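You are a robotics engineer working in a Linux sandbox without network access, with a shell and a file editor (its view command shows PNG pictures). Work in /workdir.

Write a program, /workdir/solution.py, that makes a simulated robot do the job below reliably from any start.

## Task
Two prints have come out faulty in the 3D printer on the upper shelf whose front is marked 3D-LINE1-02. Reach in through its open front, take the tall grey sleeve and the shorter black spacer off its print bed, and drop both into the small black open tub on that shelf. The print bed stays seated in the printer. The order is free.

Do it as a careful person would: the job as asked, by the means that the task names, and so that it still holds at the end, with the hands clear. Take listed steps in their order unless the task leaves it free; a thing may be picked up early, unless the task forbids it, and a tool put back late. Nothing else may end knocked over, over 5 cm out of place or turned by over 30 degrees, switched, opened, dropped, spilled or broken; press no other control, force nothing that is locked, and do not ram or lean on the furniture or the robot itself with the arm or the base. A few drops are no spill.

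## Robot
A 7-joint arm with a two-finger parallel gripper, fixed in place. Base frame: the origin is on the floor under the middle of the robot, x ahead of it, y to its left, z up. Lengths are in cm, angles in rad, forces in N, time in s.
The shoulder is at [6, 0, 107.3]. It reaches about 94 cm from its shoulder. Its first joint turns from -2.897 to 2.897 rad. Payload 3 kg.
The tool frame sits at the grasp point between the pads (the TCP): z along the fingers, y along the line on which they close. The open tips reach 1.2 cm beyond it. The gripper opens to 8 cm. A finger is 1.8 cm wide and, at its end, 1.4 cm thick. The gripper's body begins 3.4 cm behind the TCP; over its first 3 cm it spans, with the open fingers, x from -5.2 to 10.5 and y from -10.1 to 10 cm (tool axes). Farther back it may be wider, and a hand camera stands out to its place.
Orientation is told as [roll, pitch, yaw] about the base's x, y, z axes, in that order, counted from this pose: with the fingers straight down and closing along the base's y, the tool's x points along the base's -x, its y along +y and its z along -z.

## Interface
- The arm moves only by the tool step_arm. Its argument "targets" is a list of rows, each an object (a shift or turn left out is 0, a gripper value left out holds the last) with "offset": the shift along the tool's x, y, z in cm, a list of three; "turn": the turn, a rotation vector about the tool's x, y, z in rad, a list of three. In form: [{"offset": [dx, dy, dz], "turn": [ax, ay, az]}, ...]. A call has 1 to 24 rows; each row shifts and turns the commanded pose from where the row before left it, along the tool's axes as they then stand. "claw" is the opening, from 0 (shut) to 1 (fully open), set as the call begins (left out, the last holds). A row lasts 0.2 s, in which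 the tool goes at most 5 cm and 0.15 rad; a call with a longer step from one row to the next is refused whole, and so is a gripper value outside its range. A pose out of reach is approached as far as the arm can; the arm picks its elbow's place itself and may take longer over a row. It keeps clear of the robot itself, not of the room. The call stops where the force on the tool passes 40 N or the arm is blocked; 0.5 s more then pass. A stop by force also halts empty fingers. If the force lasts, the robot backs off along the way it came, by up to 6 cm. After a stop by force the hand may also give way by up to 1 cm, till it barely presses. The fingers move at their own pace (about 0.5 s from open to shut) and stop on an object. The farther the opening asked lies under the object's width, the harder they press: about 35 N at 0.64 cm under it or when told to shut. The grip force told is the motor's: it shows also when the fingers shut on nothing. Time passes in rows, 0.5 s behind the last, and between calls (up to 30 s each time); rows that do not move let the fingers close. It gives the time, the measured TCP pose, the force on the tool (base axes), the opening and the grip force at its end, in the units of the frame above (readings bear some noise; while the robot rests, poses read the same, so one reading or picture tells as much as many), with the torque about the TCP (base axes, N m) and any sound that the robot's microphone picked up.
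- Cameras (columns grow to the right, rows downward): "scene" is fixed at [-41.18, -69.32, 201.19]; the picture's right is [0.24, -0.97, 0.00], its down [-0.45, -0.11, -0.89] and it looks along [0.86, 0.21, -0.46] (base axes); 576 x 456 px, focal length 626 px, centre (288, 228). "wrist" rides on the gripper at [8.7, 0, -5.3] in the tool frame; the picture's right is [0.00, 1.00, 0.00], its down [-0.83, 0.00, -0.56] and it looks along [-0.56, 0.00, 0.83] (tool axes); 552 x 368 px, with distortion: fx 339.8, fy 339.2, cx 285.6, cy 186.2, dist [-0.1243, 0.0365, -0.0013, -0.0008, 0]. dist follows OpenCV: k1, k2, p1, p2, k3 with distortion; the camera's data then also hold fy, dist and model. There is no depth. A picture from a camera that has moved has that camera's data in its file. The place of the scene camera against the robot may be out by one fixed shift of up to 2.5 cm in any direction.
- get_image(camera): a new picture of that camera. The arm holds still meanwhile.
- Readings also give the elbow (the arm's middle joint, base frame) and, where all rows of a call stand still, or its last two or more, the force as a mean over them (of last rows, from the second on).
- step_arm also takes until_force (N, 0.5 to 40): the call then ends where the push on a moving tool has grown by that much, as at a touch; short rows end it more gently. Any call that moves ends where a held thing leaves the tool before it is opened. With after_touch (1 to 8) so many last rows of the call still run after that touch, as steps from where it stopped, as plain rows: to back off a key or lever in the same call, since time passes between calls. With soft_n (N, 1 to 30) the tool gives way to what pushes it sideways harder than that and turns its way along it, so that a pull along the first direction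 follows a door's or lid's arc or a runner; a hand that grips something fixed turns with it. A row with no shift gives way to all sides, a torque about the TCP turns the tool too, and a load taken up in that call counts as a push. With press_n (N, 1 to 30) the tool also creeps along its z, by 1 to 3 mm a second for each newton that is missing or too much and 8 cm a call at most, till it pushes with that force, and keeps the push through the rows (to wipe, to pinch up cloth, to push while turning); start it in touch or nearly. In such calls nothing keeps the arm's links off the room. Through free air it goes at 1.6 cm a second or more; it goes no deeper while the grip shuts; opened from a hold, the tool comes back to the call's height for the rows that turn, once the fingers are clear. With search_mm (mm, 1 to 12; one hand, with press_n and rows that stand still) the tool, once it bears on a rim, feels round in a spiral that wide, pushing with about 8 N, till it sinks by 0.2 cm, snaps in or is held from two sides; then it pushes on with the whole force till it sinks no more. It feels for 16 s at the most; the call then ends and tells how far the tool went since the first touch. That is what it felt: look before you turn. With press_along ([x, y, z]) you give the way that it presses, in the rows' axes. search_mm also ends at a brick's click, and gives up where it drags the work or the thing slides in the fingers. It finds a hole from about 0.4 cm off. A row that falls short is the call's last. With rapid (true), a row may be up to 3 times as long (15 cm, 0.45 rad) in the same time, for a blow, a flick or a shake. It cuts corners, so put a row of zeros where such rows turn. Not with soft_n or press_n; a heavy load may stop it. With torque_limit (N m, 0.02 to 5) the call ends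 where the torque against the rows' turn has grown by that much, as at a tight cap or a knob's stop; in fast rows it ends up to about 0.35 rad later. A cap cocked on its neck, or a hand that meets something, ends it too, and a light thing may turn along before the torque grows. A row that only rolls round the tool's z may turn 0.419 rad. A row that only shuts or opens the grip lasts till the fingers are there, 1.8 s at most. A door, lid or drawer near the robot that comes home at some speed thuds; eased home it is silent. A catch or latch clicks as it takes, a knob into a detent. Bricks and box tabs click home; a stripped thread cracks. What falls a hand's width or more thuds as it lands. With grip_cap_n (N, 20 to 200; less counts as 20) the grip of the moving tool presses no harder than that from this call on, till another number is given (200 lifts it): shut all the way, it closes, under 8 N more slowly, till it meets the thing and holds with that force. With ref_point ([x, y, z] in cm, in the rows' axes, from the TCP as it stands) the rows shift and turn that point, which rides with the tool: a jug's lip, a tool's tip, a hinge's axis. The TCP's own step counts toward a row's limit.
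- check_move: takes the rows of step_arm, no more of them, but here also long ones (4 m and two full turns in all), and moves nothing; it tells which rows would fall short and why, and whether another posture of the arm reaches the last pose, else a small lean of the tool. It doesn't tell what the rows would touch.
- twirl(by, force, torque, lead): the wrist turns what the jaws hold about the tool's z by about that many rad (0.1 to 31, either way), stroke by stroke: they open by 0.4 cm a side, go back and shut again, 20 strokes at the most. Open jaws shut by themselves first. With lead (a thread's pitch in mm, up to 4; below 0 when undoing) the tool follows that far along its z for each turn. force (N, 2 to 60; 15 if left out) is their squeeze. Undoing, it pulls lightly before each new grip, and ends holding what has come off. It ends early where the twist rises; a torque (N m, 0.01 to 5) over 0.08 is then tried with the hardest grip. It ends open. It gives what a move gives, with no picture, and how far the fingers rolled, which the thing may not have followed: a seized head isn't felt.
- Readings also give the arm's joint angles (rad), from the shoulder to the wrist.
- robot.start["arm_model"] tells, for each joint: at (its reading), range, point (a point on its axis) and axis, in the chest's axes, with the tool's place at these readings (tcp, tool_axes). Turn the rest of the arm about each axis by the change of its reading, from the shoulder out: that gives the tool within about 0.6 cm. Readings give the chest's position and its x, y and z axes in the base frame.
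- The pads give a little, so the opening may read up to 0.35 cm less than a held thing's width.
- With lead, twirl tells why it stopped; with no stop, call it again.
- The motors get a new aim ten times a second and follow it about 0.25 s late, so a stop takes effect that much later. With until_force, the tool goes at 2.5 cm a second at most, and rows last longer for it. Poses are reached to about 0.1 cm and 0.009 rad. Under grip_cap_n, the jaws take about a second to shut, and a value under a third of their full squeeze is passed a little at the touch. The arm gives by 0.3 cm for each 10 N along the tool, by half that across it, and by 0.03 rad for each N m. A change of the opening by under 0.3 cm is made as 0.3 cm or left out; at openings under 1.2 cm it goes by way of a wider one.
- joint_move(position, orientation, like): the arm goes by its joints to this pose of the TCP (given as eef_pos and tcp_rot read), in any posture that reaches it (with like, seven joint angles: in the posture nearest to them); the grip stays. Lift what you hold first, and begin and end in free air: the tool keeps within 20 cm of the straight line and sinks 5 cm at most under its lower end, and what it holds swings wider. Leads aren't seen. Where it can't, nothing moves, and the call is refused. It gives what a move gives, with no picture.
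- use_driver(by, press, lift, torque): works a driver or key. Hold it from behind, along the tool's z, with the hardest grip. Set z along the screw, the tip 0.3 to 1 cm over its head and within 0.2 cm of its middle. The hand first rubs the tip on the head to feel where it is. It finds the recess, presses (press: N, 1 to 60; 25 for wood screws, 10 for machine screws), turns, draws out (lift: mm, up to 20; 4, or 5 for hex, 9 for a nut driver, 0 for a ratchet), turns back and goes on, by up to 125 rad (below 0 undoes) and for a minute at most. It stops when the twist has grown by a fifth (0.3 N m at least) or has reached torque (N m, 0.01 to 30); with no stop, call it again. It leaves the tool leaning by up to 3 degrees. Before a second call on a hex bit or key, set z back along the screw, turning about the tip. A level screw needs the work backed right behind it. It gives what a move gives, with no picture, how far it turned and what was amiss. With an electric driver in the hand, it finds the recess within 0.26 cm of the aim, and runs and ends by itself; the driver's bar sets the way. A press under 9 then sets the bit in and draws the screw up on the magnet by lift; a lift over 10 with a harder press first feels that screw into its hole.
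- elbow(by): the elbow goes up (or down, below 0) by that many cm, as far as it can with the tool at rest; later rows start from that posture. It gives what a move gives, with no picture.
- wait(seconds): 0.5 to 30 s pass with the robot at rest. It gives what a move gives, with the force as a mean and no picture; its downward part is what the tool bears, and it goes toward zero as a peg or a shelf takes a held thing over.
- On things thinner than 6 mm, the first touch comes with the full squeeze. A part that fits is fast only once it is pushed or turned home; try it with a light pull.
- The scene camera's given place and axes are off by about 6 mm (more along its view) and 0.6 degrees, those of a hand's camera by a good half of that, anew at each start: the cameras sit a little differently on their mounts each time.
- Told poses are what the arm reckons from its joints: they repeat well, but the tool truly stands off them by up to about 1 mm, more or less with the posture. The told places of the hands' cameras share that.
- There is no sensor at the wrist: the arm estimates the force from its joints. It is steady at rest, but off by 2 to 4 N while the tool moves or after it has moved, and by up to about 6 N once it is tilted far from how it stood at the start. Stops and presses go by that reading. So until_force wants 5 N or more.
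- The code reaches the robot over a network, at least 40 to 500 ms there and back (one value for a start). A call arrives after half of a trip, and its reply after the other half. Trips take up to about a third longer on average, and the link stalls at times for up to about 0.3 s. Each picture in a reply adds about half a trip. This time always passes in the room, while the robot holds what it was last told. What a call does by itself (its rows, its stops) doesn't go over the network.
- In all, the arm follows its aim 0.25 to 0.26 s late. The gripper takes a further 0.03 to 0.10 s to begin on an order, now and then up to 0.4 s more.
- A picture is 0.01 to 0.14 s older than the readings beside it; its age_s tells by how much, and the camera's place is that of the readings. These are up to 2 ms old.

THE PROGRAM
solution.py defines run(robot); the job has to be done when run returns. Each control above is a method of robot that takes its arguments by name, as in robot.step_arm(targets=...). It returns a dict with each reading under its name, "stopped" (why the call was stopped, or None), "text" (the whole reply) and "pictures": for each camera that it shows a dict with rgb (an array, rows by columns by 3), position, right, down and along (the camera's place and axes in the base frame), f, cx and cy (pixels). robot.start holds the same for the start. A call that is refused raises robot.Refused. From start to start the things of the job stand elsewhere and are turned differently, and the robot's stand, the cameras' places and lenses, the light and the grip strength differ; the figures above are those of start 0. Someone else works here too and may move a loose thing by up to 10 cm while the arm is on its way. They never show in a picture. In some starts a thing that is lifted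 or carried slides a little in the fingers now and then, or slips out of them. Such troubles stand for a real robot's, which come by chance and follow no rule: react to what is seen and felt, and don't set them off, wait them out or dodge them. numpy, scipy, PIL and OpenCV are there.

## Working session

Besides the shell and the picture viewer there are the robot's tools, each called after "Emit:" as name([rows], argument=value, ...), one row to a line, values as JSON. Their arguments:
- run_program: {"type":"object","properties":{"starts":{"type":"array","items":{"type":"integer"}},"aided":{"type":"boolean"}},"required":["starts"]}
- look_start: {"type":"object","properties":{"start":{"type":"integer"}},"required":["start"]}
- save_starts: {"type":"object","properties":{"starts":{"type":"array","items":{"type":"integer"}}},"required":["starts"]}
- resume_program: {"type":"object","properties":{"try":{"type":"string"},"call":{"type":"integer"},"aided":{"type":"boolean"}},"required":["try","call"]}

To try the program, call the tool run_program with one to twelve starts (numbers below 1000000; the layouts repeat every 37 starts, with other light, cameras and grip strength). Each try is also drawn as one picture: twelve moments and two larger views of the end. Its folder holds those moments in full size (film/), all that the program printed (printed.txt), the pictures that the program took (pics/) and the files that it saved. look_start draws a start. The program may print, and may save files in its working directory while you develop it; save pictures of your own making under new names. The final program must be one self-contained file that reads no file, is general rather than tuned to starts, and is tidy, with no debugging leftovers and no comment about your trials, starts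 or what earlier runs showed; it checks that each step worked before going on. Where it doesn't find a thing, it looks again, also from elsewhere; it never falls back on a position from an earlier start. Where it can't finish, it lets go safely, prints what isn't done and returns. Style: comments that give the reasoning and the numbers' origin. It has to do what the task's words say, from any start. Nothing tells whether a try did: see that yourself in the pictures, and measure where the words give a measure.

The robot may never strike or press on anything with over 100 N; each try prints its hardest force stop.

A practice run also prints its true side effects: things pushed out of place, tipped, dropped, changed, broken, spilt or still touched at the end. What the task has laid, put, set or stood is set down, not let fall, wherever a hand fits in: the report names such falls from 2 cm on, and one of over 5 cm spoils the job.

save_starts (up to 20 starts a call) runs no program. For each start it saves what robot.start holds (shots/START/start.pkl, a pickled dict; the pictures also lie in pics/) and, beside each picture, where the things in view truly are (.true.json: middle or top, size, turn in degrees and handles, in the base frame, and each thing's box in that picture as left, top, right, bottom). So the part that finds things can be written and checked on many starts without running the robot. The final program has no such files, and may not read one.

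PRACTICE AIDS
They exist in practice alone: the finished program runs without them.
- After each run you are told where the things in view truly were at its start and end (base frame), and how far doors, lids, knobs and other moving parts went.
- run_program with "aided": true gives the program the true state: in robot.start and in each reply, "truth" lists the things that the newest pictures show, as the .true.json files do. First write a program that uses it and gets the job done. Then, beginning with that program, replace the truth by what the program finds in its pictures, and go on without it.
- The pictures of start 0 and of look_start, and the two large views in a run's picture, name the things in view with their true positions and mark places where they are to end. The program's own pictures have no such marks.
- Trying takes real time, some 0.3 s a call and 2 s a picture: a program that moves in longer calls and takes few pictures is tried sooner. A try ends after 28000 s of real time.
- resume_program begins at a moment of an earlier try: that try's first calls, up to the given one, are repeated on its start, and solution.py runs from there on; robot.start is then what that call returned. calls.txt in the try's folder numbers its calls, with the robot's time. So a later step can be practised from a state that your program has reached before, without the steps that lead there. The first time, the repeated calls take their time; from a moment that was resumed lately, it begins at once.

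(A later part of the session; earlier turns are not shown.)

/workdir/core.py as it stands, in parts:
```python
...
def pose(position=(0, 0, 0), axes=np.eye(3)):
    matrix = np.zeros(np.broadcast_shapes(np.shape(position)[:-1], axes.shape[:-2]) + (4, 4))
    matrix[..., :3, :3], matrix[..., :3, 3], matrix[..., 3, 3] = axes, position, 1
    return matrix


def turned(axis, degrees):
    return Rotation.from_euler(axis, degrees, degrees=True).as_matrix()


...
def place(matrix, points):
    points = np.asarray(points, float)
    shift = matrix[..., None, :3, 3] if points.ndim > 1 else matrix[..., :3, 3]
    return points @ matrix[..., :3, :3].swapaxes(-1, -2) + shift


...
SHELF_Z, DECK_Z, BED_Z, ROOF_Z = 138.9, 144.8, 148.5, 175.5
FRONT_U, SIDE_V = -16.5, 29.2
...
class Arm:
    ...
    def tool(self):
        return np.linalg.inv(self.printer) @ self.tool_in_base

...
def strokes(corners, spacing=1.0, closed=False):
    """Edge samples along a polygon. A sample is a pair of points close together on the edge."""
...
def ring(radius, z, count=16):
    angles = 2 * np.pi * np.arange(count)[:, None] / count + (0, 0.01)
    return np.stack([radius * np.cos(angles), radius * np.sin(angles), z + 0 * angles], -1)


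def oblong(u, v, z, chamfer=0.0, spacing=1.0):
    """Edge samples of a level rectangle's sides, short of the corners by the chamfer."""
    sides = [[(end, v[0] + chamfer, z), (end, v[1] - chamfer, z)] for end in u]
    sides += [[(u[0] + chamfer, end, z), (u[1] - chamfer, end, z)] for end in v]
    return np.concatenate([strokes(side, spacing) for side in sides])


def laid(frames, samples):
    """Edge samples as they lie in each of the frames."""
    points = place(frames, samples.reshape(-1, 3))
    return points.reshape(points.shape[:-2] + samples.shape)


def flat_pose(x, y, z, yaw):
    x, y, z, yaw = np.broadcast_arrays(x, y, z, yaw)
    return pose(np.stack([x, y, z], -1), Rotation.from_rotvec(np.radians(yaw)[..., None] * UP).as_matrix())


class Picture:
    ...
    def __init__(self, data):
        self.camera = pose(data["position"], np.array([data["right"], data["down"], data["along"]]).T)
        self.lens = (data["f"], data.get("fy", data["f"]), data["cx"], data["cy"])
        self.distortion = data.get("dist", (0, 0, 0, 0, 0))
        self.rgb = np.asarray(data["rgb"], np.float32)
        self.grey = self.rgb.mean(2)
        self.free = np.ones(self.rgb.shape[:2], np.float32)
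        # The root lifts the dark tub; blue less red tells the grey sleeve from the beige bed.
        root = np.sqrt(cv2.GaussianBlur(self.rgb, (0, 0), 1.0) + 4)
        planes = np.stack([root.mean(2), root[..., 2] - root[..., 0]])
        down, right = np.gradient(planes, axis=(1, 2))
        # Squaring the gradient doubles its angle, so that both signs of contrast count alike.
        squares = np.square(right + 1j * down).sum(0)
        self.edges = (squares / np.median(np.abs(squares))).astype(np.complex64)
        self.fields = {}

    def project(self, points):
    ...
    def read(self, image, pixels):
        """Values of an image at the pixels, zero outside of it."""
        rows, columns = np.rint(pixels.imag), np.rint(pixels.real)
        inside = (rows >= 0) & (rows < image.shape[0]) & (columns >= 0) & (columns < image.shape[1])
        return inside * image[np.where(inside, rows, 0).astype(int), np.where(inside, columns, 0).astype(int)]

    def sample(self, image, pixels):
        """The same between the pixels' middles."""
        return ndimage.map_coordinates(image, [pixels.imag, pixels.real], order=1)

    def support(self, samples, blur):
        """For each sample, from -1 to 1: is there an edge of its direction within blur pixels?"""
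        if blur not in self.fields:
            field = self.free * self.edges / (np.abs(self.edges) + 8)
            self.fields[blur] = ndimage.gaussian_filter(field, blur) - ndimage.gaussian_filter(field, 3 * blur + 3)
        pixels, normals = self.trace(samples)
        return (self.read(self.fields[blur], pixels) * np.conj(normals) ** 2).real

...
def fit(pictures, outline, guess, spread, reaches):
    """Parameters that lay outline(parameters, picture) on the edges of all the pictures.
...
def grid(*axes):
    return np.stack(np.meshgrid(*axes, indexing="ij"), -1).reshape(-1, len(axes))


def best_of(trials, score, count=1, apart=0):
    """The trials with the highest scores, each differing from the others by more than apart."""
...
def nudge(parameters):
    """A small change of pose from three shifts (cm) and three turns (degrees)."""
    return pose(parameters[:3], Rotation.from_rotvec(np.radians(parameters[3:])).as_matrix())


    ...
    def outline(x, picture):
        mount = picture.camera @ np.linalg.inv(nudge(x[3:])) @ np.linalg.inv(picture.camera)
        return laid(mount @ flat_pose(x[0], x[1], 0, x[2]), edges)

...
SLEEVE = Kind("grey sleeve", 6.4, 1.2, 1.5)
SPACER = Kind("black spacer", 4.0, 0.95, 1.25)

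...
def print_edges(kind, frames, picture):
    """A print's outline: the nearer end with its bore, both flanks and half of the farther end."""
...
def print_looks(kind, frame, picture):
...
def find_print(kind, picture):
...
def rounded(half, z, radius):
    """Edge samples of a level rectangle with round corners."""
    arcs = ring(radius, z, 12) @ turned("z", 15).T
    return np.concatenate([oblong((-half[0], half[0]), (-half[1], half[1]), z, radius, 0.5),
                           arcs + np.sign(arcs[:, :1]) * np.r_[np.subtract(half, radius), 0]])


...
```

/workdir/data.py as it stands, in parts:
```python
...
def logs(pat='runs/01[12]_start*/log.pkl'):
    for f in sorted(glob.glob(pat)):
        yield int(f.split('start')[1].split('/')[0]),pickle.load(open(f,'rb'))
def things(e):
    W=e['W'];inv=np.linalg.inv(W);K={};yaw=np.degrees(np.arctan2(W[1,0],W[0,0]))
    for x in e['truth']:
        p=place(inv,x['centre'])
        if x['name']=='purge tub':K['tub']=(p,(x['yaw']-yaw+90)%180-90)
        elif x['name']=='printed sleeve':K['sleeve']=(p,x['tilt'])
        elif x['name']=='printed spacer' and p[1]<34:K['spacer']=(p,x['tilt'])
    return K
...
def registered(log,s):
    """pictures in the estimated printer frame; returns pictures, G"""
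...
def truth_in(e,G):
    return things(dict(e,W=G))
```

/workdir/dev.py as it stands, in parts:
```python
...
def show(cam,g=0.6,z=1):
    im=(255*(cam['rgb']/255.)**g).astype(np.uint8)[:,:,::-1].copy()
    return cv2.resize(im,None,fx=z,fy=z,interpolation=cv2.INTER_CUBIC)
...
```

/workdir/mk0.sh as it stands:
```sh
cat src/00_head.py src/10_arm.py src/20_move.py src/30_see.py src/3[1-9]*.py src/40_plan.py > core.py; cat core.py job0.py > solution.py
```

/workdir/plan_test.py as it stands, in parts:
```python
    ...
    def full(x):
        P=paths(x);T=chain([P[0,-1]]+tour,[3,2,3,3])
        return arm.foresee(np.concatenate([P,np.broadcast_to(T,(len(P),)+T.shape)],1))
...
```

```bash
cd /workdir && sed -i 's/GaussianBlur(self.rgb, (0, 0), 1.0)/GaussianBlur(self.rgb, (0, 0), 1.2)/' src/30_see.py && sh mk0.sh && cat > t14.py <<'E'
from data import *
import core,sys
np.set_printoptions(suppress=True,precision=2,linewidth=200)
R={};C={}
for s,log in list(logs()):
    es,P,G=registered(log,s)
    for e,p in zip(es,P):
        if e['tag'] in('survey','bed','ready','half','at'):
            K=truth_in(e,G)
            for n,kind in(('sleeve',SLEEVE),('spacer',SPACER)):
                there=n in K and K[n][0][2]>149 and K[n][0][1]>-20
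                r=find_print(kind,p)
                ok=lambda y:there and np.linalg.norm(y[:2]-K[n][0][:2])<0.6
                good=max([(0,np.zeros(2))]+[(sh,y) for y,sh in r if ok(y)],key=lambda a:a[0]);bad=max([0]+[sh for y,sh in r if not ok(y)])
                if there:
                    F=pose(K[n][0]);vis=p.read(p.free,p.project(print_edges(kind,F,p)[:,0])).mean()
                    tgt=np.linalg.norm((K[n][0]-p.tool[:3,3])@p.tool[:3,1])<1.5
                    if e['tag'] in('survey','bed') or tgt:
                        R.setdefault((e['tag'],n),[]).append((good[0],bad,good[0]-bad,*((good[1][:2]-K[n][0][:2])*(good[0]>0)),vis,s))
                        if good[0]>0 and e['tag']!='at':
                          try:
                            b,a,rg,bo=print_looks(kind,F,p);C.setdefault((e['tag'],n),[]).append((b.mean()/a.mean(),rg.mean()/a.mean(),bo.mean()/rg.mean(),np.log(b[2]/b[0]/a[2]*a[0])))
                          except Exception as x:pass
                else:R.setdefault(('absent',n),[]).append((0,bad,0,0,0,0,s))
for k,v in R.items():
    v=np.array(v);h=len(v)//2;print(k,len(v),'good',np.sort(v[:,0])[[0,1,2,h]],'bad',np.sort(v[:,1])[[h,-2,-1]],'margin',np.sort(v[:,2])[[0,1,2,h]],'err',v[:,3:5].mean(0),np.abs(v[:,3:5]).max(0),'vis',v[:,5].min().round(2),v[np.argsort(v[:,0])[:2],6])
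for k,v in C.items():print(k,np.min(v,0),np.max(v,0))
E
OMP_NUM_THREADS=1 python t14.py 2>/dev/null
```

```text
('survey', 'sleeve') 24 good [0.   0.44 0.64 0.72] bad [0.45 0.55 0.56] margin [-0.32 -0.06  0.08  0.28] err [ 0.11 -0.04] [0.24 0.24] vis 0.42 [39. 58.]
('survey', 'spacer') 24 good [0.82 0.84 0.84 0.85] bad [0.45 0.62 0.63] margin [0.2  0.25 0.27 0.4 ] err [ 0.09 -0.  ] [0.24 0.21] vis 1.0 [37. 38.]
('bed', 'sleeve') 36 good [0.6  0.61 0.62 0.74] bad [0.42 0.52 0.56] margin [0.11 0.14 0.17 0.28] err [ 0.17 -0.02] [0.48 0.27] vis 1.0 [57. 40.]
('bed', 'spacer') 42 good [0.69 0.75 0.8  0.85] bad [0.44 0.57 0.6 ] margin [0.22 0.23 0.26 0.4 ] err [0.08 0.01] [0.23 0.22] vis 1.0 [59. 59.]
('ready', 'sleeve') 24 good [0.75 0.75 0.75 0.82] bad [0.32 0.37 0.41] margin [0.42 0.42 0.44 0.47] err [ 0.02 -0.02] [0.18 0.27] vis 1.0 [59. 51.]
('half', 'sleeve') 24 good [0.68 0.69 0.71 0.8 ] bad [0.31 0.35 0.37] margin [0.38 0.4  0.43 0.48] err [ 0.01 -0.02] [0.19 0.27] vis 1.0 [43. 59.]
('at', 'sleeve') 24 good [0.   0.   0.   0.28] bad [0.31 0.42 0.42] margin [-0.4  -0.38 -0.36 -0.05] err [-0.02 -0.01] [0.44 0.35] vis 0.74 [42. 43.]
('absent', 'sleeve') 58 good [0. 0. 0. 0.] bad [0.3  0.4  0.42] margin [0. 0. 0. 0.] err [0. 0.] [0. 0.] vis 0.0 [37. 37.]
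('ready', 'spacer') 24 good [0.87 0.89 0.89 0.91] bad [0.36 0.4  0.41] margin [0.48 0.5  0.5  0.56] err [ 0.02 -0.01] [0.17 0.25] vis 1.0 [59. 40.]
('half', 'spacer') 24 good [0.89 0.89 0.89 0.91] bad [0.35 0.38 0.4 ] margin [0.49 0.51 0.52 0.58] err [ 0.01 -0.01] [0.15 0.23] vis 1.0 [42. 38.]
('at', 'spacer') 23 good [0.   0.44 0.56 0.65] bad [0.3  0.36 0.39] margin [-0.27  0.13  0.21  0.36] err [ 0.02 -0.02] [0.17 0.26] vis 0.67 [50. 43.]
('absent', 'spacer') 36 good [0. 0. 0. 0.] bad [0.35 0.51 0.61] margin [0. 0. 0. 0.] err [0. 0.] [0. 0.] vis 0.0 [49. 49.]
('survey', 'sleeve') [0.66 0.98  nan 0.11] [0.87 1.13  nan 0.26]
('survey', 'spacer') [0.28 0.47 0.38 0.1 ] [0.36 0.62 0.6  0.19]
('bed', 'sleeve') [0.75 1.02 0.37 0.12] [0.89 1.14 0.48 0.27]
('bed', 'spacer') [0.26 0.46 0.3  0.07] [0.35 0.58 0.65 0.17]
('ready', 'sleeve') [0.7  1.04 0.22 0.11] [0.84 1.11 0.41 0.26]
('half', 'sleeve') [0.55 1.13 0.16 0.14] [0.74 1.24 0.28 0.29]
('ready', 'spacer') [0.26 0.47 0.24 0.03] [0.32 0.56 0.39 0.19]
('half', 'spacer') [0.17 0.47 0.17 0.04] [0.32 0.65 0.36 0.21]
```

```bash
cd /workdir && cat > t15.py <<'E'
from data import *
np.set_printoptions(suppress=True,precision=2,linewidth=200)
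R=[]
for s,log in list(logs()):
    es,P,G=registered(log,s);p=P[0]
    def col(u,v,z):
        q=p.project(grid(u,v,[z]));q=q[p.read(p.free,q)>0]
        return np.median([p.sample(c,q) for c in np.moveaxis(p.rgb,2,0)],1)
    b=col(np.arange(-7,-2),np.arange(-15,15),BED_Z);d=col(np.arange(-15,-11),np.r_[-22:-8,8:22],DECK_Z);h=col(np.arange(-25,-19),np.arange(-15,15),SHELF_Z)
    R.append(np.r_[b.mean(),d.mean()/b.mean(),h.mean()/b.mean(),np.log(d[2]/d[0]/b[2]*b[0]),np.log(h[2]/h[0]/b[2]*b[0])])
print(np.min(R,0),np.median(R,0),np.max(R,0))
L=dict(logs())
for e in L[39]:
    if e['tag']=='dropped':print(e['reading']['text'][-300:], e['reading'].keys())
ims=[]
for s,tags in((42,('after','tub3')),(53,('trouble',))):
    for e in L[s]:
        if e['tag'] in tags and 'dist' in e['cam']:ims.append(dev.show(e['cam'],.5));print(s,e['tag'],things(e))
cv2.imwrite('view/s.png',np.vstack([np.hstack(ims[:2]),np.hstack(ims[2:4])]))
E
OMP_NUM_THREADS=1 python t15.py 2>&1 | cut -c1-400
```

```text
[99.64  0.87  0.37  0.05  0.09] [122.12   0.93   0.43   0.07   0.13] [143.36   1.03   0.57   0.1    0.16]
, 0.03]
grip_width: 3.81
finger_force: 0.0
joint angles: [0.508, -0.576, -1.215, 1.456, -1.196, 0.983, -2.433]
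elbow: [-3.21, -14.0, 135.41]
joints allow a turn about the tool's z of: [4.712, -1.222]
chest position: [0.01, -0.0, 107.31]
chest axes: [[1.0, 0.0, 0.0], [0.0, 1.0, 0.0], [0.0, 0.0, 1.0]] dict_keys(['stopped', 'text', 'clock', 'eef_pos', 'tcp_rot', 'force', 'mean force', 'torque', 'grip_width', 'finger_force', 'joint angles', 'elbow', "joints allow a turn about the tool's z of", 'chest position', 'chest axes'])
5, -0.01]
grip_width: 3.31
finger_force: 0.0
joint angles: [0.648, -0.264, -1.609, 1.312, -0.997, 0.979, -2.265]
elbow: [4.19, -11.7, 137.7]
joints allow a turn about the tool's z of: [4.363, -1.396]
chest position: [0.01, -0.0, 107.31]
chest axes: [[1.0, 0.0, 0.0], [0.0, 1.0, 0.0], [0.0, 0.0, 1.0]] dict_keys(['stopped', 'text', 'clock', 'eef_pos', 'tcp_rot', 'force', 'mean force', 'torque', 'grip_width', 'finger_force', 'joint angles', 'elbow', "joints allow a turn about the tool's z of", 'chest position', 'chest axes'])
42 after {'sleeve': (array([ -7.5, -37.2, 142.5]), 0), 'tub': (array([ -7.1, -38.4, 142.8]), np.float64(65.0)), 'spacer': (array([ -5. ,   7.6, 150.5]), 0)}
42 after {'sleeve': (array([ -7.5, -37.2, 142.5]), 0), 'tub': (array([ -7.1, -38.4, 142.8]), np.float64(65.0)), 'spacer': (array([-10.4, -38.4, 146.5]), 47)}
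42 tub3 {'sleeve': (array([ -7.5, -37.2, 142.5]), 0), 'tub': (array([ -7.1, -38.4, 142.8]), np.float64(65.0)), 'spacer': (array([-10.4, -38.4, 146.5]), 47)}
53 trouble {'sleeve': (array([-12.7 ,  -9.74, 147.9 ]), 0), 'tub': (array([-11.78, -37.82, 142.8 ]), np.float64(-32.99999999999999)), 'spacer': (array([  1.72,   5.53, 150.5 ]), 0)}
```

View /workdir/view/s.png

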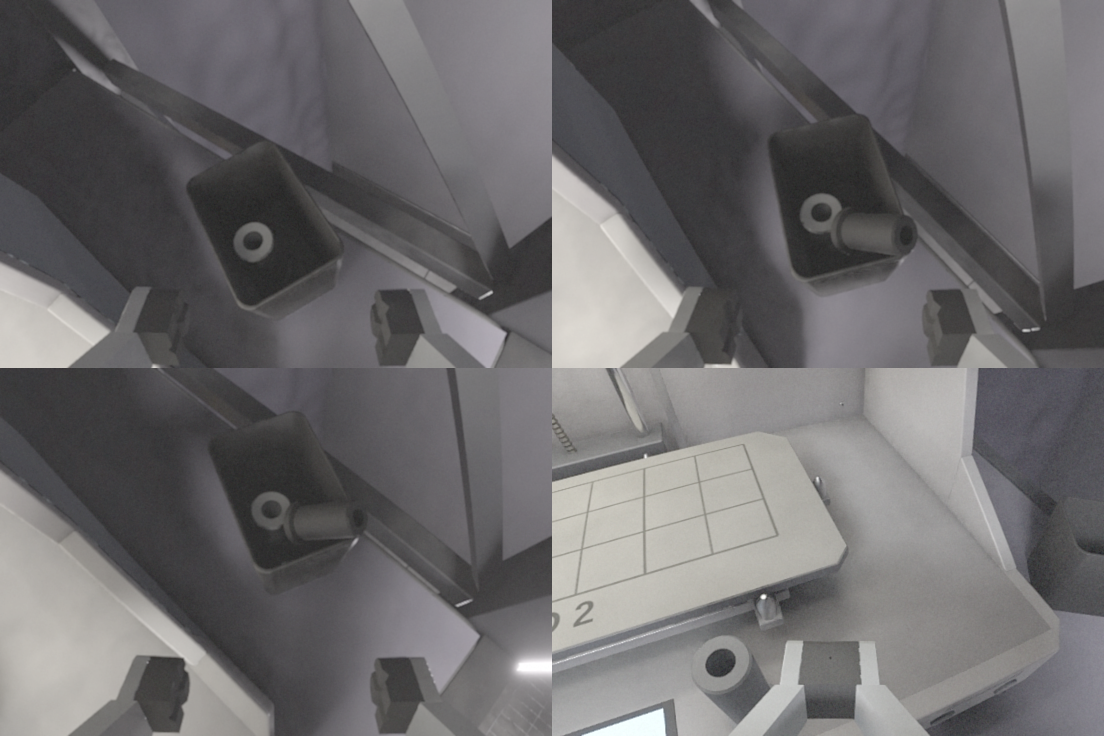

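```bash
cd /workdir && cat > src/34_things.py <<'E'


# ---------------------------------------------------------------------------------------------
# The loose things, in the printer's frame. Sizes are measured with the hand camera.
# ---------------------------------------------------------------------------------------------

# A print is a tube with a wider foot ring. Its frame is at its middle, z pointing to its top.
# Shade is the range of its flank's brightness against the bed's.
Kind = namedtuple("Kind", "name length radius foot_radius shade")
SLEEVE = Kind("grey sleeve", 6.4, 1.2, 1.5, (0.47, 1.5))
SPACER = Kind("black spacer", 4.0, 0.95, 1.25, (0.0, 0.5))

TUB_HALF = np.array([3.1, 4.5])  # outside, at the rim; the tub's frame is on the floor under it
TUB_WALL = 0.2
TUB_FLOOR_Z, RIM_Z = 139.3, 146.8


def floor_under(u, v):
    on_bed = (np.abs(u) < 8) & (np.abs(v) < 17.5)
    return np.where(on_bed, BED_Z, np.where((u > FRONT_U) & (np.abs(v) < SIDE_V), DECK_Z, SHELF_Z))


def tilted(u, v, z, heading, tilt):
    return flat_pose(u, v, z, heading) @ pose(axes=Rotation.from_rotvec(
        np.radians(tilt)[..., None] * (0, 1, 0)).as_matrix())


def resting(kind, u, v, heading, lying):
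    """Frames of prints that stand or lie on the bed, the printer's deck or the shelf."""
    height = np.where(lying, kind.radius + kind.foot_radius, kind.length) / 2
    return tilted(u, v, floor_under(u, v) + height, heading, 93 * lying)  # the foot props it up


def facing(frames, picture):
    """The frames spun about their z till x faces the camera, and the camera's x and z in them."""
    x, y, z = np.moveaxis(place(np.linalg.inv(frames), picture.camera[:3, 3]), -1, 0)
    return frames @ flat_pose(0, 0, 0, np.degrees(np.arctan2(y, x))), np.hypot(x, y), z


END = 32  # so many of a print's edge samples, the first ones, belong to its nearer end


def print_edges(kind, frames, picture):
    """A print's outline: the nearer end with its bore, half of the farther end and both flanks."""
    frames, _, height = facing(frames, picture)
    flanks = [strokes([(0.1, side * kind.radius, end * (kind.length / 2 - 0.3)) for end in (-1, 1)], 0.5)
              for side in (-1, 1)]
    ends = [(kind.radius - 0.03, kind.length / 2), (kind.foot_radius, -kind.length / 2)]
    views = [np.concatenate([ring(*near, 20), ring(kind.radius / 2, near[1], END - 20),
                             np.roll(ring(*far, 20), 5, 0)[:11], *flanks]) for near, far in (ends, ends[::-1])]
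    return np.where((height > 0)[..., None, None, None], *(laid(frames, view) for view in views))


def fit_print(kind, frame, picture, spread, axes=np.eye(3), count=None):
    """The print's frame, moved within the spread (six values, as for nudge) till it fits the
    picture, and the share of its outline in view that fits. Count limits the samples used."""
    edges = print_edges(kind, frame, picture)[:count]
    pixels = picture.project(edges[:, 0])
    near_end = np.c_[pixels.real, pixels.imag][:20].astype(np.float32)
    seen = picture.read(picture.free, pixels) > 0
    seen[END:] &= np.array([cv2.pointPolygonTest(near_end, (p.real, p.imag), True) < -3 for p in pixels[END:]], bool)
    if seen.sum() < 12:
        return frame, 0.0
    pivot = pose(frame[:3, 3], axes)

    def change(x):
        return pivot @ nudge(x) @ np.linalg.inv(pivot)

    found, share = fit([picture], lambda x, _: laid(change(x), edges[seen]), np.zeros(6), spread, (8, 4, 2.5))
    return change(found) @ frame, share * min(seen.sum() / 20, 1)


def fit_resting(kind, frame, picture):
    """The same for a print that keeps its height and its tilt."""
    lying = abs(frame[2, 2]) < 0.9
    return fit_print(kind, frame, picture, np.array([0.6, 0.6, 0.03, 0.1, 0.1, 10 if lying else 0.1]))


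def looks_right(kind, frame, picture):
    """Is the flank as bright as this print's against the floor beside it, and not orange?"""
    frame = facing(frame, picture)[0]

    def colour(x, y):
        pixels = picture.project(place(frame, grid([x], [-y, y], np.linspace(-0.3, 0.3, 7) * kind.length)))
        return np.median([picture.read(plane, pixels) for plane in np.moveaxis(picture.rgb, 2, 0)], 1) + 1

    red, green, blue = colour(kind.radius, 0.3) / colour(0, 1.5 * kind.foot_radius)
    # The deck is about as bright as the bed, the shelf 0.43 times.
    shade = green * (0.43 if floor_under(*frame[:2, 3]) == SHELF_Z else 1)
    return kind.shade[0] < shade < kind.shade[1] and blue > 0.85 * red


def best_print(kind, picture, trials, frames, refine):
    """The frame that fits best of frames(trials), each trial beginning with u and v, and its share."""
    def score(trials):
        return picture.support(print_edges(kind, frames(trials), picture)[:, ::2], 3).mean(1)

    trials = trials[picture.read(picture.free, picture.project(frames(trials)[:, :3, 3])) > 0]
    if len(trials) == 0:
        return None, 0.0
    others = np.full(trials.shape[1] - 2, 45)
    return max((refine(frames(guess)) for guess in best_of(trials, score, 8, np.r_[1.2, 1.2, others])),
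               key=lambda result: result[1])


def find_print(kind, picture):
    """A print that stands or lies anywhere in or beside the printer: its frame, or None."""
    def refine(frame):
        frame, share = fit_resting(kind, frame, picture)
        return frame, share * looks_right(kind, frame, picture)

    def search(u, v, step, headings, lying):
        return best_print(kind, picture, grid(np.arange(*u, step), np.arange(*v, step), headings, [lying]),
                          lambda trials: resting(kind, *trials.T), refine)

    anywhere = (-26, 8), (-44, 29)
    results = [search((-7.8, 8), (-17.3, 17.5), 0.3, [0], 0), search(*anywhere, 0.4, [0], 0),
               search(*anywhere, 0.6, np.arange(0, 360, 20), 1)]
    # Chance alone fits up to half of an outline. Standing on the bed is likeliest, and gets a lead.
    frame, share = max(zip([frame for frame, _ in results], [share for _, share in results] + np.array([0.1, 0, 0])),
                       key=lambda result: result[1])
    DBG[:] = results
    return frame if share > 0.62 else None
DBG = []


def find_in_tub(picture, tub):
    """The sleeve where it stands in the tub, or None. Only its upper end catches the light."""
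    trials = grid(np.arange(-2, 2.1, 0.2), np.arange(-3.4, 3.5, 0.2), [TUB_FLOOR_Z + SLEEVE.length / 2], [0])

    def score(trials):
        return picture.support(print_edges(SLEEVE, tub @ flat_pose(*trials.T), picture)[:, :END], 2).mean(1)

    spread = np.array([0.6, 0.6, 0.3, 6, 6, 0.1])
    frame, share = max((fit_print(SLEEVE, tub @ flat_pose(*guess), picture, spread, count=END)
                        for guess in best_of(trials, score, 3, 0.8)), key=lambda result: result[1])
    DBG[:] = [(frame, share)]
    return frame if share > 0.7 else None


def find_perched(kind, picture, tub):
    """A print that has come to rest across the tub's mouth: its frame, or None."""
    trials = grid(np.arange(-3.5, 3.6, 0.5), np.arange(-5, 5.1, 0.5), RIM_Z + np.array([0, 1.2]),
                  np.arange(0, 360, 20), [0, 30, 60, 90, 120])
    spread = np.array([0.6, 0.6, 0.4, 12, 12, 12])
    frame, share = best_print(kind, picture, trials, lambda trials: tub @ tilted(*trials.T),
                              lambda frame: fit_print(kind, frame, picture, spread))
    DBG[:] = [(frame, share)]
    return frame if share > 0.7 else None


def rounded(half, z, radius):
    """Edge samples of a level rectangle with round corners."""
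    arcs = ring(radius, z, 12) @ turned("z", 15).T
    return np.concatenate([oblong((-half[0], half[0]), (-half[1], half[1]), z, radius, 0.5),
                           arcs + np.sign(arcs[:, :1]) * np.r_[np.subtract(half, radius), 0]])


TUB_RIM = rounded(TUB_HALF - TUB_WALL / 2, RIM_Z, 0.6)


def find_tub(pictures, former=None):
    """The tub's frame on the shelf beside the printer, or None if no place clearly fits best."""
    def score(trials):
        return sum(picture.support(laid(flat_pose(*trials.T), TUB_RIM[::2]), 2.5).mean(1) for picture in pictures)

    def refine(u, v, _, yaw):
        (u, v, yaw), share = fit(pictures, lambda x, _: laid(flat_pose(x[0], x[1], 0, x[2]), TUB_RIM),
                                 (u, v, yaw), (1, 1, 8), (10, 5, 2.5))
        return flat_pose(u, v, 0, yaw), share

    def same(a, b):
        return np.linalg.norm(a[:2, 3] - b[:2, 3]) < 1.2 and abs(a[:2, 0] @ b[:2, 0]) > 0.98

    trials = grid(np.arange(-25, 6, 0.4), np.arange(-45, -31, 0.4), [0], np.arange(0, 180, 6))
    guesses = best_of(trials, score, 10, (1.2, 1.2, 0, 15))
    if former is not None:
        guesses.append((*former[:3, 3], np.degrees(np.arctan2(former[1, 0], former[0, 0]))))
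    results = [refine(*guess) for guess in guesses]
    if former is not None:  # where it stood before, less evidence will do
        results = [(frame, share + 0.15 * same(frame, former)) for frame, share in results]
    best, share = max(results, key=lambda result: result[1])
    rival = max([0.35] + [share for frame, share in results if not same(frame, best)])
    DBG[:] = [(best, share, rival)]
    return best if share > rival + 0.12 else None
E
sh mk0.sh; cat > t16.py <<'E'
from data import *
import core,sys,time
np.set_printoptions(suppress=True,precision=2,linewidth=200)
for s,log in list(logs())[int(sys.argv[1])::2]:
    es,P,G=registered(log,s);out=''
    for e,p in zip(es,P):
        K=truth_in(e,G)
        if e['tag'] in('bed','trouble','tub3'):
            for n,kind in(('sleeve',SLEEVE),('spacer',SPACER)):
                t=time.time();F=find_print(kind,p);there=n in K and K[n][0][1]>-30
                ok=(F is None) if not there else (F is not None and np.linalg.norm(F[:3,3]-K[n][0])<0.6)
                sh=[sh for f,sh in DBG];bad=max([0]+[sh for f,sh in DBG if f is not None and (not there or np.linalg.norm(f[:3,3]-K[n][0])>0.8 or f[2,2]<.9)])
                print(s,e['tag'],n,there,'OK' if ok else 'WRONG','%.2f'%max(sh[:2]),'%.2f'%bad,'%.1f'%(time.time()-t), '' if ok else (None if F is None else F[:3,2:].T.ravel(),K.get(n)),flush=True)
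E
export OMP_NUM_THREADS=1; python t16.py 0 > p1.txt & python t16.py 1 > p2.txt; wait; cat p1.txt p2.txt > p.txt; grep WRONG p.txt; wc -l p.txt; for k in "sleeve True" "spacer True"; do grep "$k" p.txt | sort -k6 -n | head -3; done;  for k in "sleeve True" "spacer True" "sleeve False" "spacer False"; do grep "$k" p.txt | sort -k7 -n | tail -3; done
```

```text
37 bed sleeve False WRONG 0.40 0.65 1.4 (array([  0.06,   1.  ,  -0.05,  -4.36,  -4.92, 149.85]), (array([ -6.04, -40.71, 142.8 ]), 33))
37 tub3 sleeve False WRONG 0.56 0.63 0.8 (array([ -1.  ,  -0.03,  -0.05, -14.42, -41.2 , 140.25]), (array([ -7.52, -40.78, 142.5 ]), 0))
37 tub3 spacer False WRONG 0.25 0.67 0.7 (array([ -0.79,   0.61,  -0.05, -24.86, -44.05, 140.  ]), (array([ -9.29, -38.44, 141.5 ]), 10))
39 bed sleeve False WRONG 0.32 0.74 1.4 (array([  0.02,   1.  ,  -0.05,  -4.37,  -5.07, 149.85]), (array([ -9.82, -36.25, 142.5 ]), 0))
39 bed sleeve False WRONG 0.37 0.71 1.4 (array([  0.04,   1.  ,  -0.05,  -4.42,  -5.07, 149.85]), (array([ -9.82, -36.25, 142.5 ]), 0))
39 tub3 spacer False WRONG 0.41 0.82 0.7 (array([  0.12,  -0.99,  -0.05,   2.89, -26.42, 145.9 ]), (array([ -8.76, -39.85, 141.3 ]), 0))
41 bed sleeve False WRONG 0.35 0.63 1.3 (array([  0.08,   1.  ,  -0.05,  -4.48,  -1.01, 149.85]), (array([-13.95, -35.82, 142.5 ]), 0))
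41 tub3 sleeve False WRONG 0.28 0.68 0.8 (array([  1.  ,   0.01,  -0.05, -26.17, -36.16, 140.25]), (array([-13.95, -35.82, 142.5 ]), 0))
41 tub3 spacer False WRONG 0.31 0.64 0.7 (array([  1.  ,   0.03,  -0.05, -24.92, -40.74, 140.  ]), (array([-16.45, -37.23, 141.3 ]), 0))
43 bed sleeve False WRONG 0.36 0.65 1.3 (array([ -0.02,  -1.  ,  -0.05,   2.99,   5.11, 149.85]), (array([-11.76, -35.84, 142.5 ]), 0))
43 tub3 sleeve False WRONG 0.54 0.76 0.9 (array([ -0.02,  -1.  ,  -0.05,   2.57, -25.99, 146.15]), (array([-11.86, -35.84, 142.5 ]), 0))
45 bed sleeve False WRONG 0.35 0.73 1.4 (array([ -0.  ,   1.  ,  -0.05,  -4.34,   5.19, 149.85]), (array([-11.82, -36.79, 142.5 ]), 0))
45 tub3 spacer False WRONG 0.26 0.62 0.8 (array([ -0.99,  -0.13,  -0.05, -15.79, -41.02, 140.  ]), (array([-14.43, -39.59, 141.5 ]), 10))
47 bed sleeve False WRONG 0.34 0.76 1.4 (array([  0.05,   1.  ,  -0.05,  -4.38,  -5.03, 149.85]), (array([-12.82, -34.79, 142.5 ]), 0))
49 bed sleeve True WRONG 0.69 0.75 1.3 (array([  0.12,   0.99,  -0.05,  -4.27,  -5.87, 149.85]), (array([ -4.45,  -1.35, 151.7 ]), 0))
49 tub3 sleeve False WRONG 0.57 0.65 0.8 (array([ -0.08,  -1.  ,  -0.05,   4.78, -26.61, 146.15]), (array([-12.38, -36.24, 142.5 ]), 0))
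53 trouble spacer True WRONG 0.36 0.36 1.1 (None, (array([  1.53,   5.36, 150.5 ]), 0))
55 bed sleeve True WRONG 0.70 0.77 1.4 (array([  0.12,   0.99,  -0.05,  -4.29,  -5.89, 149.85]), (array([ -4.57,  -1.46, 151.7 ]), 0))
57 tub3 sleeve False WRONG 0.49 0.75 0.8 (array([  0.  ,  -1.  ,  -0.05,  -0.61, -25.91, 146.15]), (array([-15.12, -35.85, 144.5 ]), 5))
57 tub3 spacer False WRONG 0.33 0.82 0.7 (array([ -0.  ,  -1.  ,  -0.05,   1.64, -27.08, 145.9 ]), (array([-15.62, -36.15, 140.4 ]), 95))
59 bed sleeve False WRONG 0.32 0.65 1.3 (array([ -0.  ,  -1.  ,  -0.05, -14.37,   8.16, 146.15]), (array([ -4.32, -38.61, 142.5 ]), 0))
38 bed sleeve False WRONG 0.38 0.72 1.3 (array([  0.07,   1.  ,  -0.05,  -4.41,  -5.02, 149.85]), (array([ -5.88, -35.78, 142.5 ]), 0))
38 tub3 sleeve False WRONG 0.54 0.70 0.8 (array([ -0.01,  -1.  ,  -0.05,   5.24, -25.98, 146.15]), (array([ -5.81, -35.71, 142.5 ]), 0))
38 tub3 spacer False WRONG 0.32 0.62 0.7 (array([  0.73,   0.68,  -0.05, -17.52, -29.62, 140.  ]), (array([ -8.28, -37.48, 141.3 ]), 0))
40 bed sleeve False WRONG 0.41 0.71 1.4 (array([  0.05,   1.  ,  -0.05,  -4.33,  -4.98, 149.85]), (array([-17.54, -35.1 , 142.5 ]), 0))
40 tub3 spacer False WRONG 0.46 0.75 0.8 (array([ -0.59,  -0.81,  -0.05, -15.  , -35.78, 140.  ]), (array([-15.42, -36.24, 141.5 ]), 10))
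42 bed sleeve False WRONG 0.37 0.65 1.4 (array([  0.06,  -1.  ,  -0.05,  -0.8 ,  -1.41, 149.85]), (array([ -7.57, -37.12, 142.5 ]), 0))
44 bed sleeve False WRONG 0.37 0.72 1.3 (array([  0.07,   1.  ,  -0.05,  -4.39,  -1.03, 149.85]), (array([-16.88, -36.11, 142.5 ]), 0))
44 tub3 sleeve False WRONG 0.00 0.70 0.8 (array([ -0.01,  -1.  ,  -0.05,  -1.37, -25.94, 146.15]), (array([-16.88, -36.11, 142.5 ]), 0))
46 bed sleeve False WRONG 0.39 0.74 1.4 (array([  0.21,  -0.98,  -0.05,  -4.57,   5.45, 149.85]), (array([-14.72, -35.01, 142.5 ]), 0))
46 tub3 spacer False WRONG 0.35 0.64 0.8 (array([ -1.  ,   0.02,  -0.05, -14.25, -36.9 , 140.  ]), (array([-12.03, -36.85, 141.3 ]), 0))
48 bed sleeve False WRONG 0.42 0.68 1.3 (array([  0.  ,   1.  ,  -0.05,  -4.38,   5.22, 149.85]), (array([-13.41, -38.84, 142.5 ]), 0))
50 tub3 sleeve False WRONG 0.26 0.62 0.8 (array([ -0.1 ,  -0.99,  -0.05,   3.58, -26.66, 146.15]), (array([-11.83, -35.17, 144.  ]), 18))
50 tub3 spacer False WRONG 0.27 0.64 0.7 (array([  0.95,   0.3 ,  -0.05, -14.04, -43.98, 140.  ]), (array([-10.41, -37.01, 140.4 ]), 95))
52 tub3 sleeve False WRONG 0.64 0.64 0.8 (array([ -0.  ,  -0.  ,   1.  ,  -9.75, -36.55, 142.1 ]), (array([ -9.86, -36.43, 142.5 ]), 0))
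54 bed sleeve True WRONG 0.72 0.77 1.4 (array([  0.13,   0.99,  -0.05,  -4.28,  -5.88, 149.85]), (array([ -4.53,  -1.52, 151.7 ]), 0))
54 tub3 sleeve False WRONG 0.00 0.73 0.9 (array([ -0.03,   1.  ,  -0.05,   2.42, -25.95, 146.15]), (array([-13.97, -39.12, 143.9 ]), 19))
56 tub3 sleeve False WRONG 0.30 0.68 0.8 (array([ -0.07,  -1.  ,  -0.05,   5.76, -26.57, 146.15]), (array([-11.96, -36.49, 143.9 ]), 20))
58 bed sleeve False WRONG 0.40 0.64 1.3 (array([  0.01,   1.  ,  -0.05,   3.06,  -5.14, 149.85]), (array([-13.22, -39.41, 142.5 ]), 0))
58 tub3 sleeve False WRONG 0.66 0.70 0.8 (array([  0.  ,  -1.  ,  -0.05,   0.37, -25.87, 146.15]), (array([-13.08, -39.27, 142.5 ]), 0))
58 tub3 spacer False WRONG 0.28 0.64 0.7 (array([ -0.47,  -0.88,  -0.05, -10.56, -36.08, 140.  ]), (array([-12.03, -35.1 , 141.3 ]), 0))
60 tub3 sleeve False WRONG 0.47 0.63 0.9 (array([  0.1 ,   0.99,  -0.05,   2.55, -26.6 , 146.15]), (array([-12.04, -33.02, 143.4 ]), 27))
150 p.txt
49 bed sleeve True WRONG 0.69 0.75 1.3 (array([  0.12,   0.99,  -0.05,  -4.27,  -5.87, 149.85]), (array([ -4.45,  -1.35, 151.7 ]), 0))
55 bed sleeve True WRONG 0.70 0.77 1.4 (array([  0.12,   0.99,  -0.05,  -4.29,  -5.89, 149.85]), (array([ -4.57,  -1.46, 151.7 ]), 0))
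49 bed sleeve True OK 0.71 0.79 1.3 
53 trouble spacer True WRONG 0.36 0.36 1.1 (None, (array([  1.53,   5.36, 150.5 ]), 0))
59 bed spacer True OK 0.70 0.00 1.3 
59 bed spacer True OK 0.75 0.49 1.1 
56 bed sleeve True OK 0.78 0.77 1.3 
54 bed sleeve True OK 0.73 0.78 1.5 
49 bed sleeve True OK 0.71 0.79 1.3 
55 bed spacer True OK 0.85 0.55 1.2 
56 bed spacer True OK 0.84 0.55 1.2 
39 bed spacer True OK 0.85 0.63 1.2 
57 tub3 sleeve False WRONG 0.49 0.75 0.8 (array([  0.  ,  -1.  ,  -0.05,  -0.61, -25.91, 146.15]), (array([-15.12, -35.85, 144.5 ]), 5))
43 tub3 sleeve False WRONG 0.54 0.76 0.9 (array([ -0.02,  -1.  ,  -0.05,   2.57, -25.99, 146.15]), (array([-11.86, -35.84, 142.5 ]), 0))
47 bed sleeve False WRONG 0.34 0.76 1.4 (array([  0.05,   1.  ,  -0.05,  -4.38,  -5.03, 149.85]), (array([-12.82, -34.79, 142.5 ]), 0))
40 tub3 spacer False WRONG 0.46 0.75 0.8 (array([ -0.59,  -0.81,  -0.05, -15.  , -35.78, 140.  ]), (array([-15.42, -36.24, 141.5 ]), 10))
39 tub3 spacer False WRONG 0.41 0.82 0.7 (array([  0.12,  -0.99,  -0.05,   2.89, -26.42, 145.9 ]), (array([ -8.76, -39.85, 141.3 ]), 0))
57 tub3 spacer False WRONG 0.33 0.82 0.7 (array([ -0.  ,  -1.  ,  -0.05,   1.64, -27.08, 145.9 ]), (array([-15.62, -36.15, 140.4 ]), 95))
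```

```bash
cd /workdir && python - <<'E'
s=open('src/34_things.py').read()
s=s.replace('''search(*anywhere, 0.4, [0], 0),
               search(*anywhere, 0.6, np.arange(0, 360, 20), 1)]''','''search(*anywhere, 0.4, [0], 0)]''').replace("np.array([0.1, 0, 0])","np.array([0.1, 0])")
open('src/34_things.py','w').write(s)
E
sh mk0.sh; cat > t17.py <<'E'
from data import *
import core,sys,time
np.set_printoptions(suppress=True,precision=2,linewidth=200)
for s,log in list(logs())[int(sys.argv[1])::2]:
    es,P,G=registered(log,s);tub=find_tub(P[1:3]);print(s,'tub12',tub is not None,'%.2f %.2f'%DBG[0][1:])
    for e,p in zip(es,P):
        K=truth_in(e,G)
        if e['tag'] in('pre','after','tub3'):
            T=find_tub([p],tub);d=DBG[0];err=np.linalg.norm(d[0][:2,3]-K['tub'][0][:2])
            print(s,'tubre',e['tag'],T is not None,'%.2f %.2f lead %.2f err %.2f'%(d[1],d[2],d[1]-d[2],err))
            if T is not None:tub=T
            F=find_in_tub(p,tub);f,sh=DBG[0];sl=K.get('sleeve');inn=sl is not None and sl[0][2]<146 and sl[0][1]<-30
            print(s,'intub',e['tag'],inn,'%.2f'%sh,(f[:3,3]-sl[0],sl[1],sl[0][2]) if inn else '')
            if e['tag']!='pre':
                t=time.time();F=find_perched(SPACER,p,tub);f,sh=DBG[0];print(s,'perch',e['tag'],'%.2f'%sh,f[:3,3],f[:3,2],K.get('spacer'),'%.1f'%(time.time()-t))
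E
export OMP_NUM_THREADS=1; python t17.py 0 > p1.txt & python t17.py 1 > p2.txt; wait; cat p1.txt p2.txt > p.txt; grep tub12 p.txt | sort -k4 -n | head -4; grep tubre p.txt | sort -k8 -n | head -8; grep tubre p.txt | sort -k10 -n | tail -4;  grep "intub.*False" p.txt | sort -k5 -n | tail -3;  grep "intub.*True" p.txt | sort -k5 -n | head -22; grep -c "intub.*True" p.txt; grep perch p.txt | sort -k4 -n | tail -8
```

```text
59 tub12 True 0.60 0.36
39 tub12 True 0.62 0.39
44 tub12 True 0.69 0.43
38 tub12 True 0.76 0.48
58 tubre pre True 0.60 0.45 lead 0.15 err 0.23
54 tubre pre True 0.51 0.35 lead 0.16 err 0.20
55 tubre after True 0.82 0.65 lead 0.17 err 0.06
41 tubre after True 0.83 0.63 lead 0.20 err 0.06
43 tubre pre True 0.63 0.39 lead 0.24 err 0.04
52 tubre pre True 0.63 0.38 lead 0.24 err 0.05
51 tubre pre True 0.63 0.38 lead 0.25 err 0.21
39 tubre pre True 0.67 0.40 lead 0.28 err 0.19
38 tubre tub3 True 0.74 0.43 lead 0.31 err 0.30
38 tubre after True 0.84 0.37 lead 0.47 err 0.31
60 tubre after True 0.91 0.51 lead 0.40 err 0.33
60 tubre pre True 0.85 0.50 lead 0.35 err 0.38
60 intub pre False 0.29 
52 intub pre False 0.31 
57 intub pre False 0.31 
47 intub pre True 0.17 (array([ 1.72, -5.28,  0.  ]), 0, np.float64(142.50000000000003))
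39 intub pre True 0.18 (array([-0.59, -5.1 , -0.01]), 0, np.float64(142.5))
43 intub pre True 0.18 (array([5.96, 0.17, 0.  ]), 0, np.float64(142.50000000000003))
50 intub tub3 True 0.47 (array([-0.39,  0.14, -1.43]), 18, np.float64(144.0))
37 intub pre True 0.52 (array([ 0.14,  0.66, -0.32]), 33, np.float64(142.8))
50 intub after True 0.56 (array([-0.44,  0.41, -1.39]), 18, np.float64(144.0))
56 intub tub3 True 0.62 (array([-0.51,  0.13, -1.32]), 20, np.float64(143.90000000000003))
37 intub after True 0.63 (array([ 0.7 ,  0.47, -0.3 ]), 33, np.float64(142.8))
54 intub tub3 True 0.65 (array([-0.4 , -0.47, -1.36]), 19, np.float64(143.90000000000003))
57 intub tub3 True 0.66 (array([ 1.26, -0.73, -1.89]), 5, np.float64(144.5))
51 intub after True 0.69 (array([ 0.64,  1.49, -0.86]), 32, np.float64(143.4))
51 intub tub3 True 0.69 (array([ 0.72,  1.23, -0.88]), 32, np.float64(143.4))
56 intub after True 0.69 (array([-0.56,  0.64, -1.33]), 20, np.float64(143.90000000000003))
57 intub after True 0.69 (array([ 0.69, -0.72, -1.9 ]), 5, np.float64(144.5))
55 intub tub3 True 0.71 (array([-0.8 ,  0.98, -0.75]), 30, np.float64(143.3))
44 intub pre True 0.75 (array([-0.06, -0.07, -0.02]), 0, np.float64(142.5))
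54 intub after True 0.78 (array([-0.63, -0.24, -1.39]), 19, np.float64(143.90000000000003))
60 intub tub3 True 0.78 (array([-0.86,  0.68, -0.85]), 27, np.float64(143.4))
55 intub after True 0.84 (array([-0.98,  1.01, -0.84]), 30, np.float64(143.3))
40 intub pre True 0.85 (array([ 0.13, -0.04, -0.02]), 0, np.float64(142.5))
42 intub tub3 True 0.91 (array([ 0.11, -0.07, -0.05]), 0, np.float64(142.50000000000003))
60 intub after True 0.91 (array([-0.89,  0.81, -0.92]), 27, np.float64(143.4))
72
58 perch tub3 0.86 [-13.49 -38.72 146.76] [-0.32  0.48  0.82] (array([-12.03, -35.1 , 141.3 ]), 0) 0.9
45 perch tub3 0.91 [-12.88 -37.18 146.75] [-0.4   0.29  0.87] (array([-14.43, -39.59, 141.5 ]), 10) 0.9
39 perch tub3 0.95 [-10.05 -36.13 146.68] [-0.29  0.26  0.92] (array([ -8.76, -39.85, 141.3 ]), 0) 1.0
44 perch tub3 0.98 [-17.17 -35.72 146.7 ] [-0.22  0.31  0.93] (array([-13.49, -36.95, 141.3 ]), 0) 0.9
47 perch tub3 0.98 [-13.27 -34.3  146.72] [-0.32  0.26  0.91] (array([-12.96, -37.9 , 141.3 ]), 0) 0.9
40 perch after 1.00 [-17.82 -34.63 147.01] [-0.04  0.08  1.  ] (array([-15.42, -36.24, 141.5 ]), 10) 0.9
40 perch tub3 1.00 [-18.14 -34.27 146.72] [-0.24  0.3   0.93] (array([-15.42, -36.24, 141.5 ]), 10) 0.8
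50 perch tub3 1.00 [-12.73 -33.89 148.14] [-0.21  0.38  0.9 ] (array([-10.41, -37.01, 140.4 ]), 95) 0.9
```

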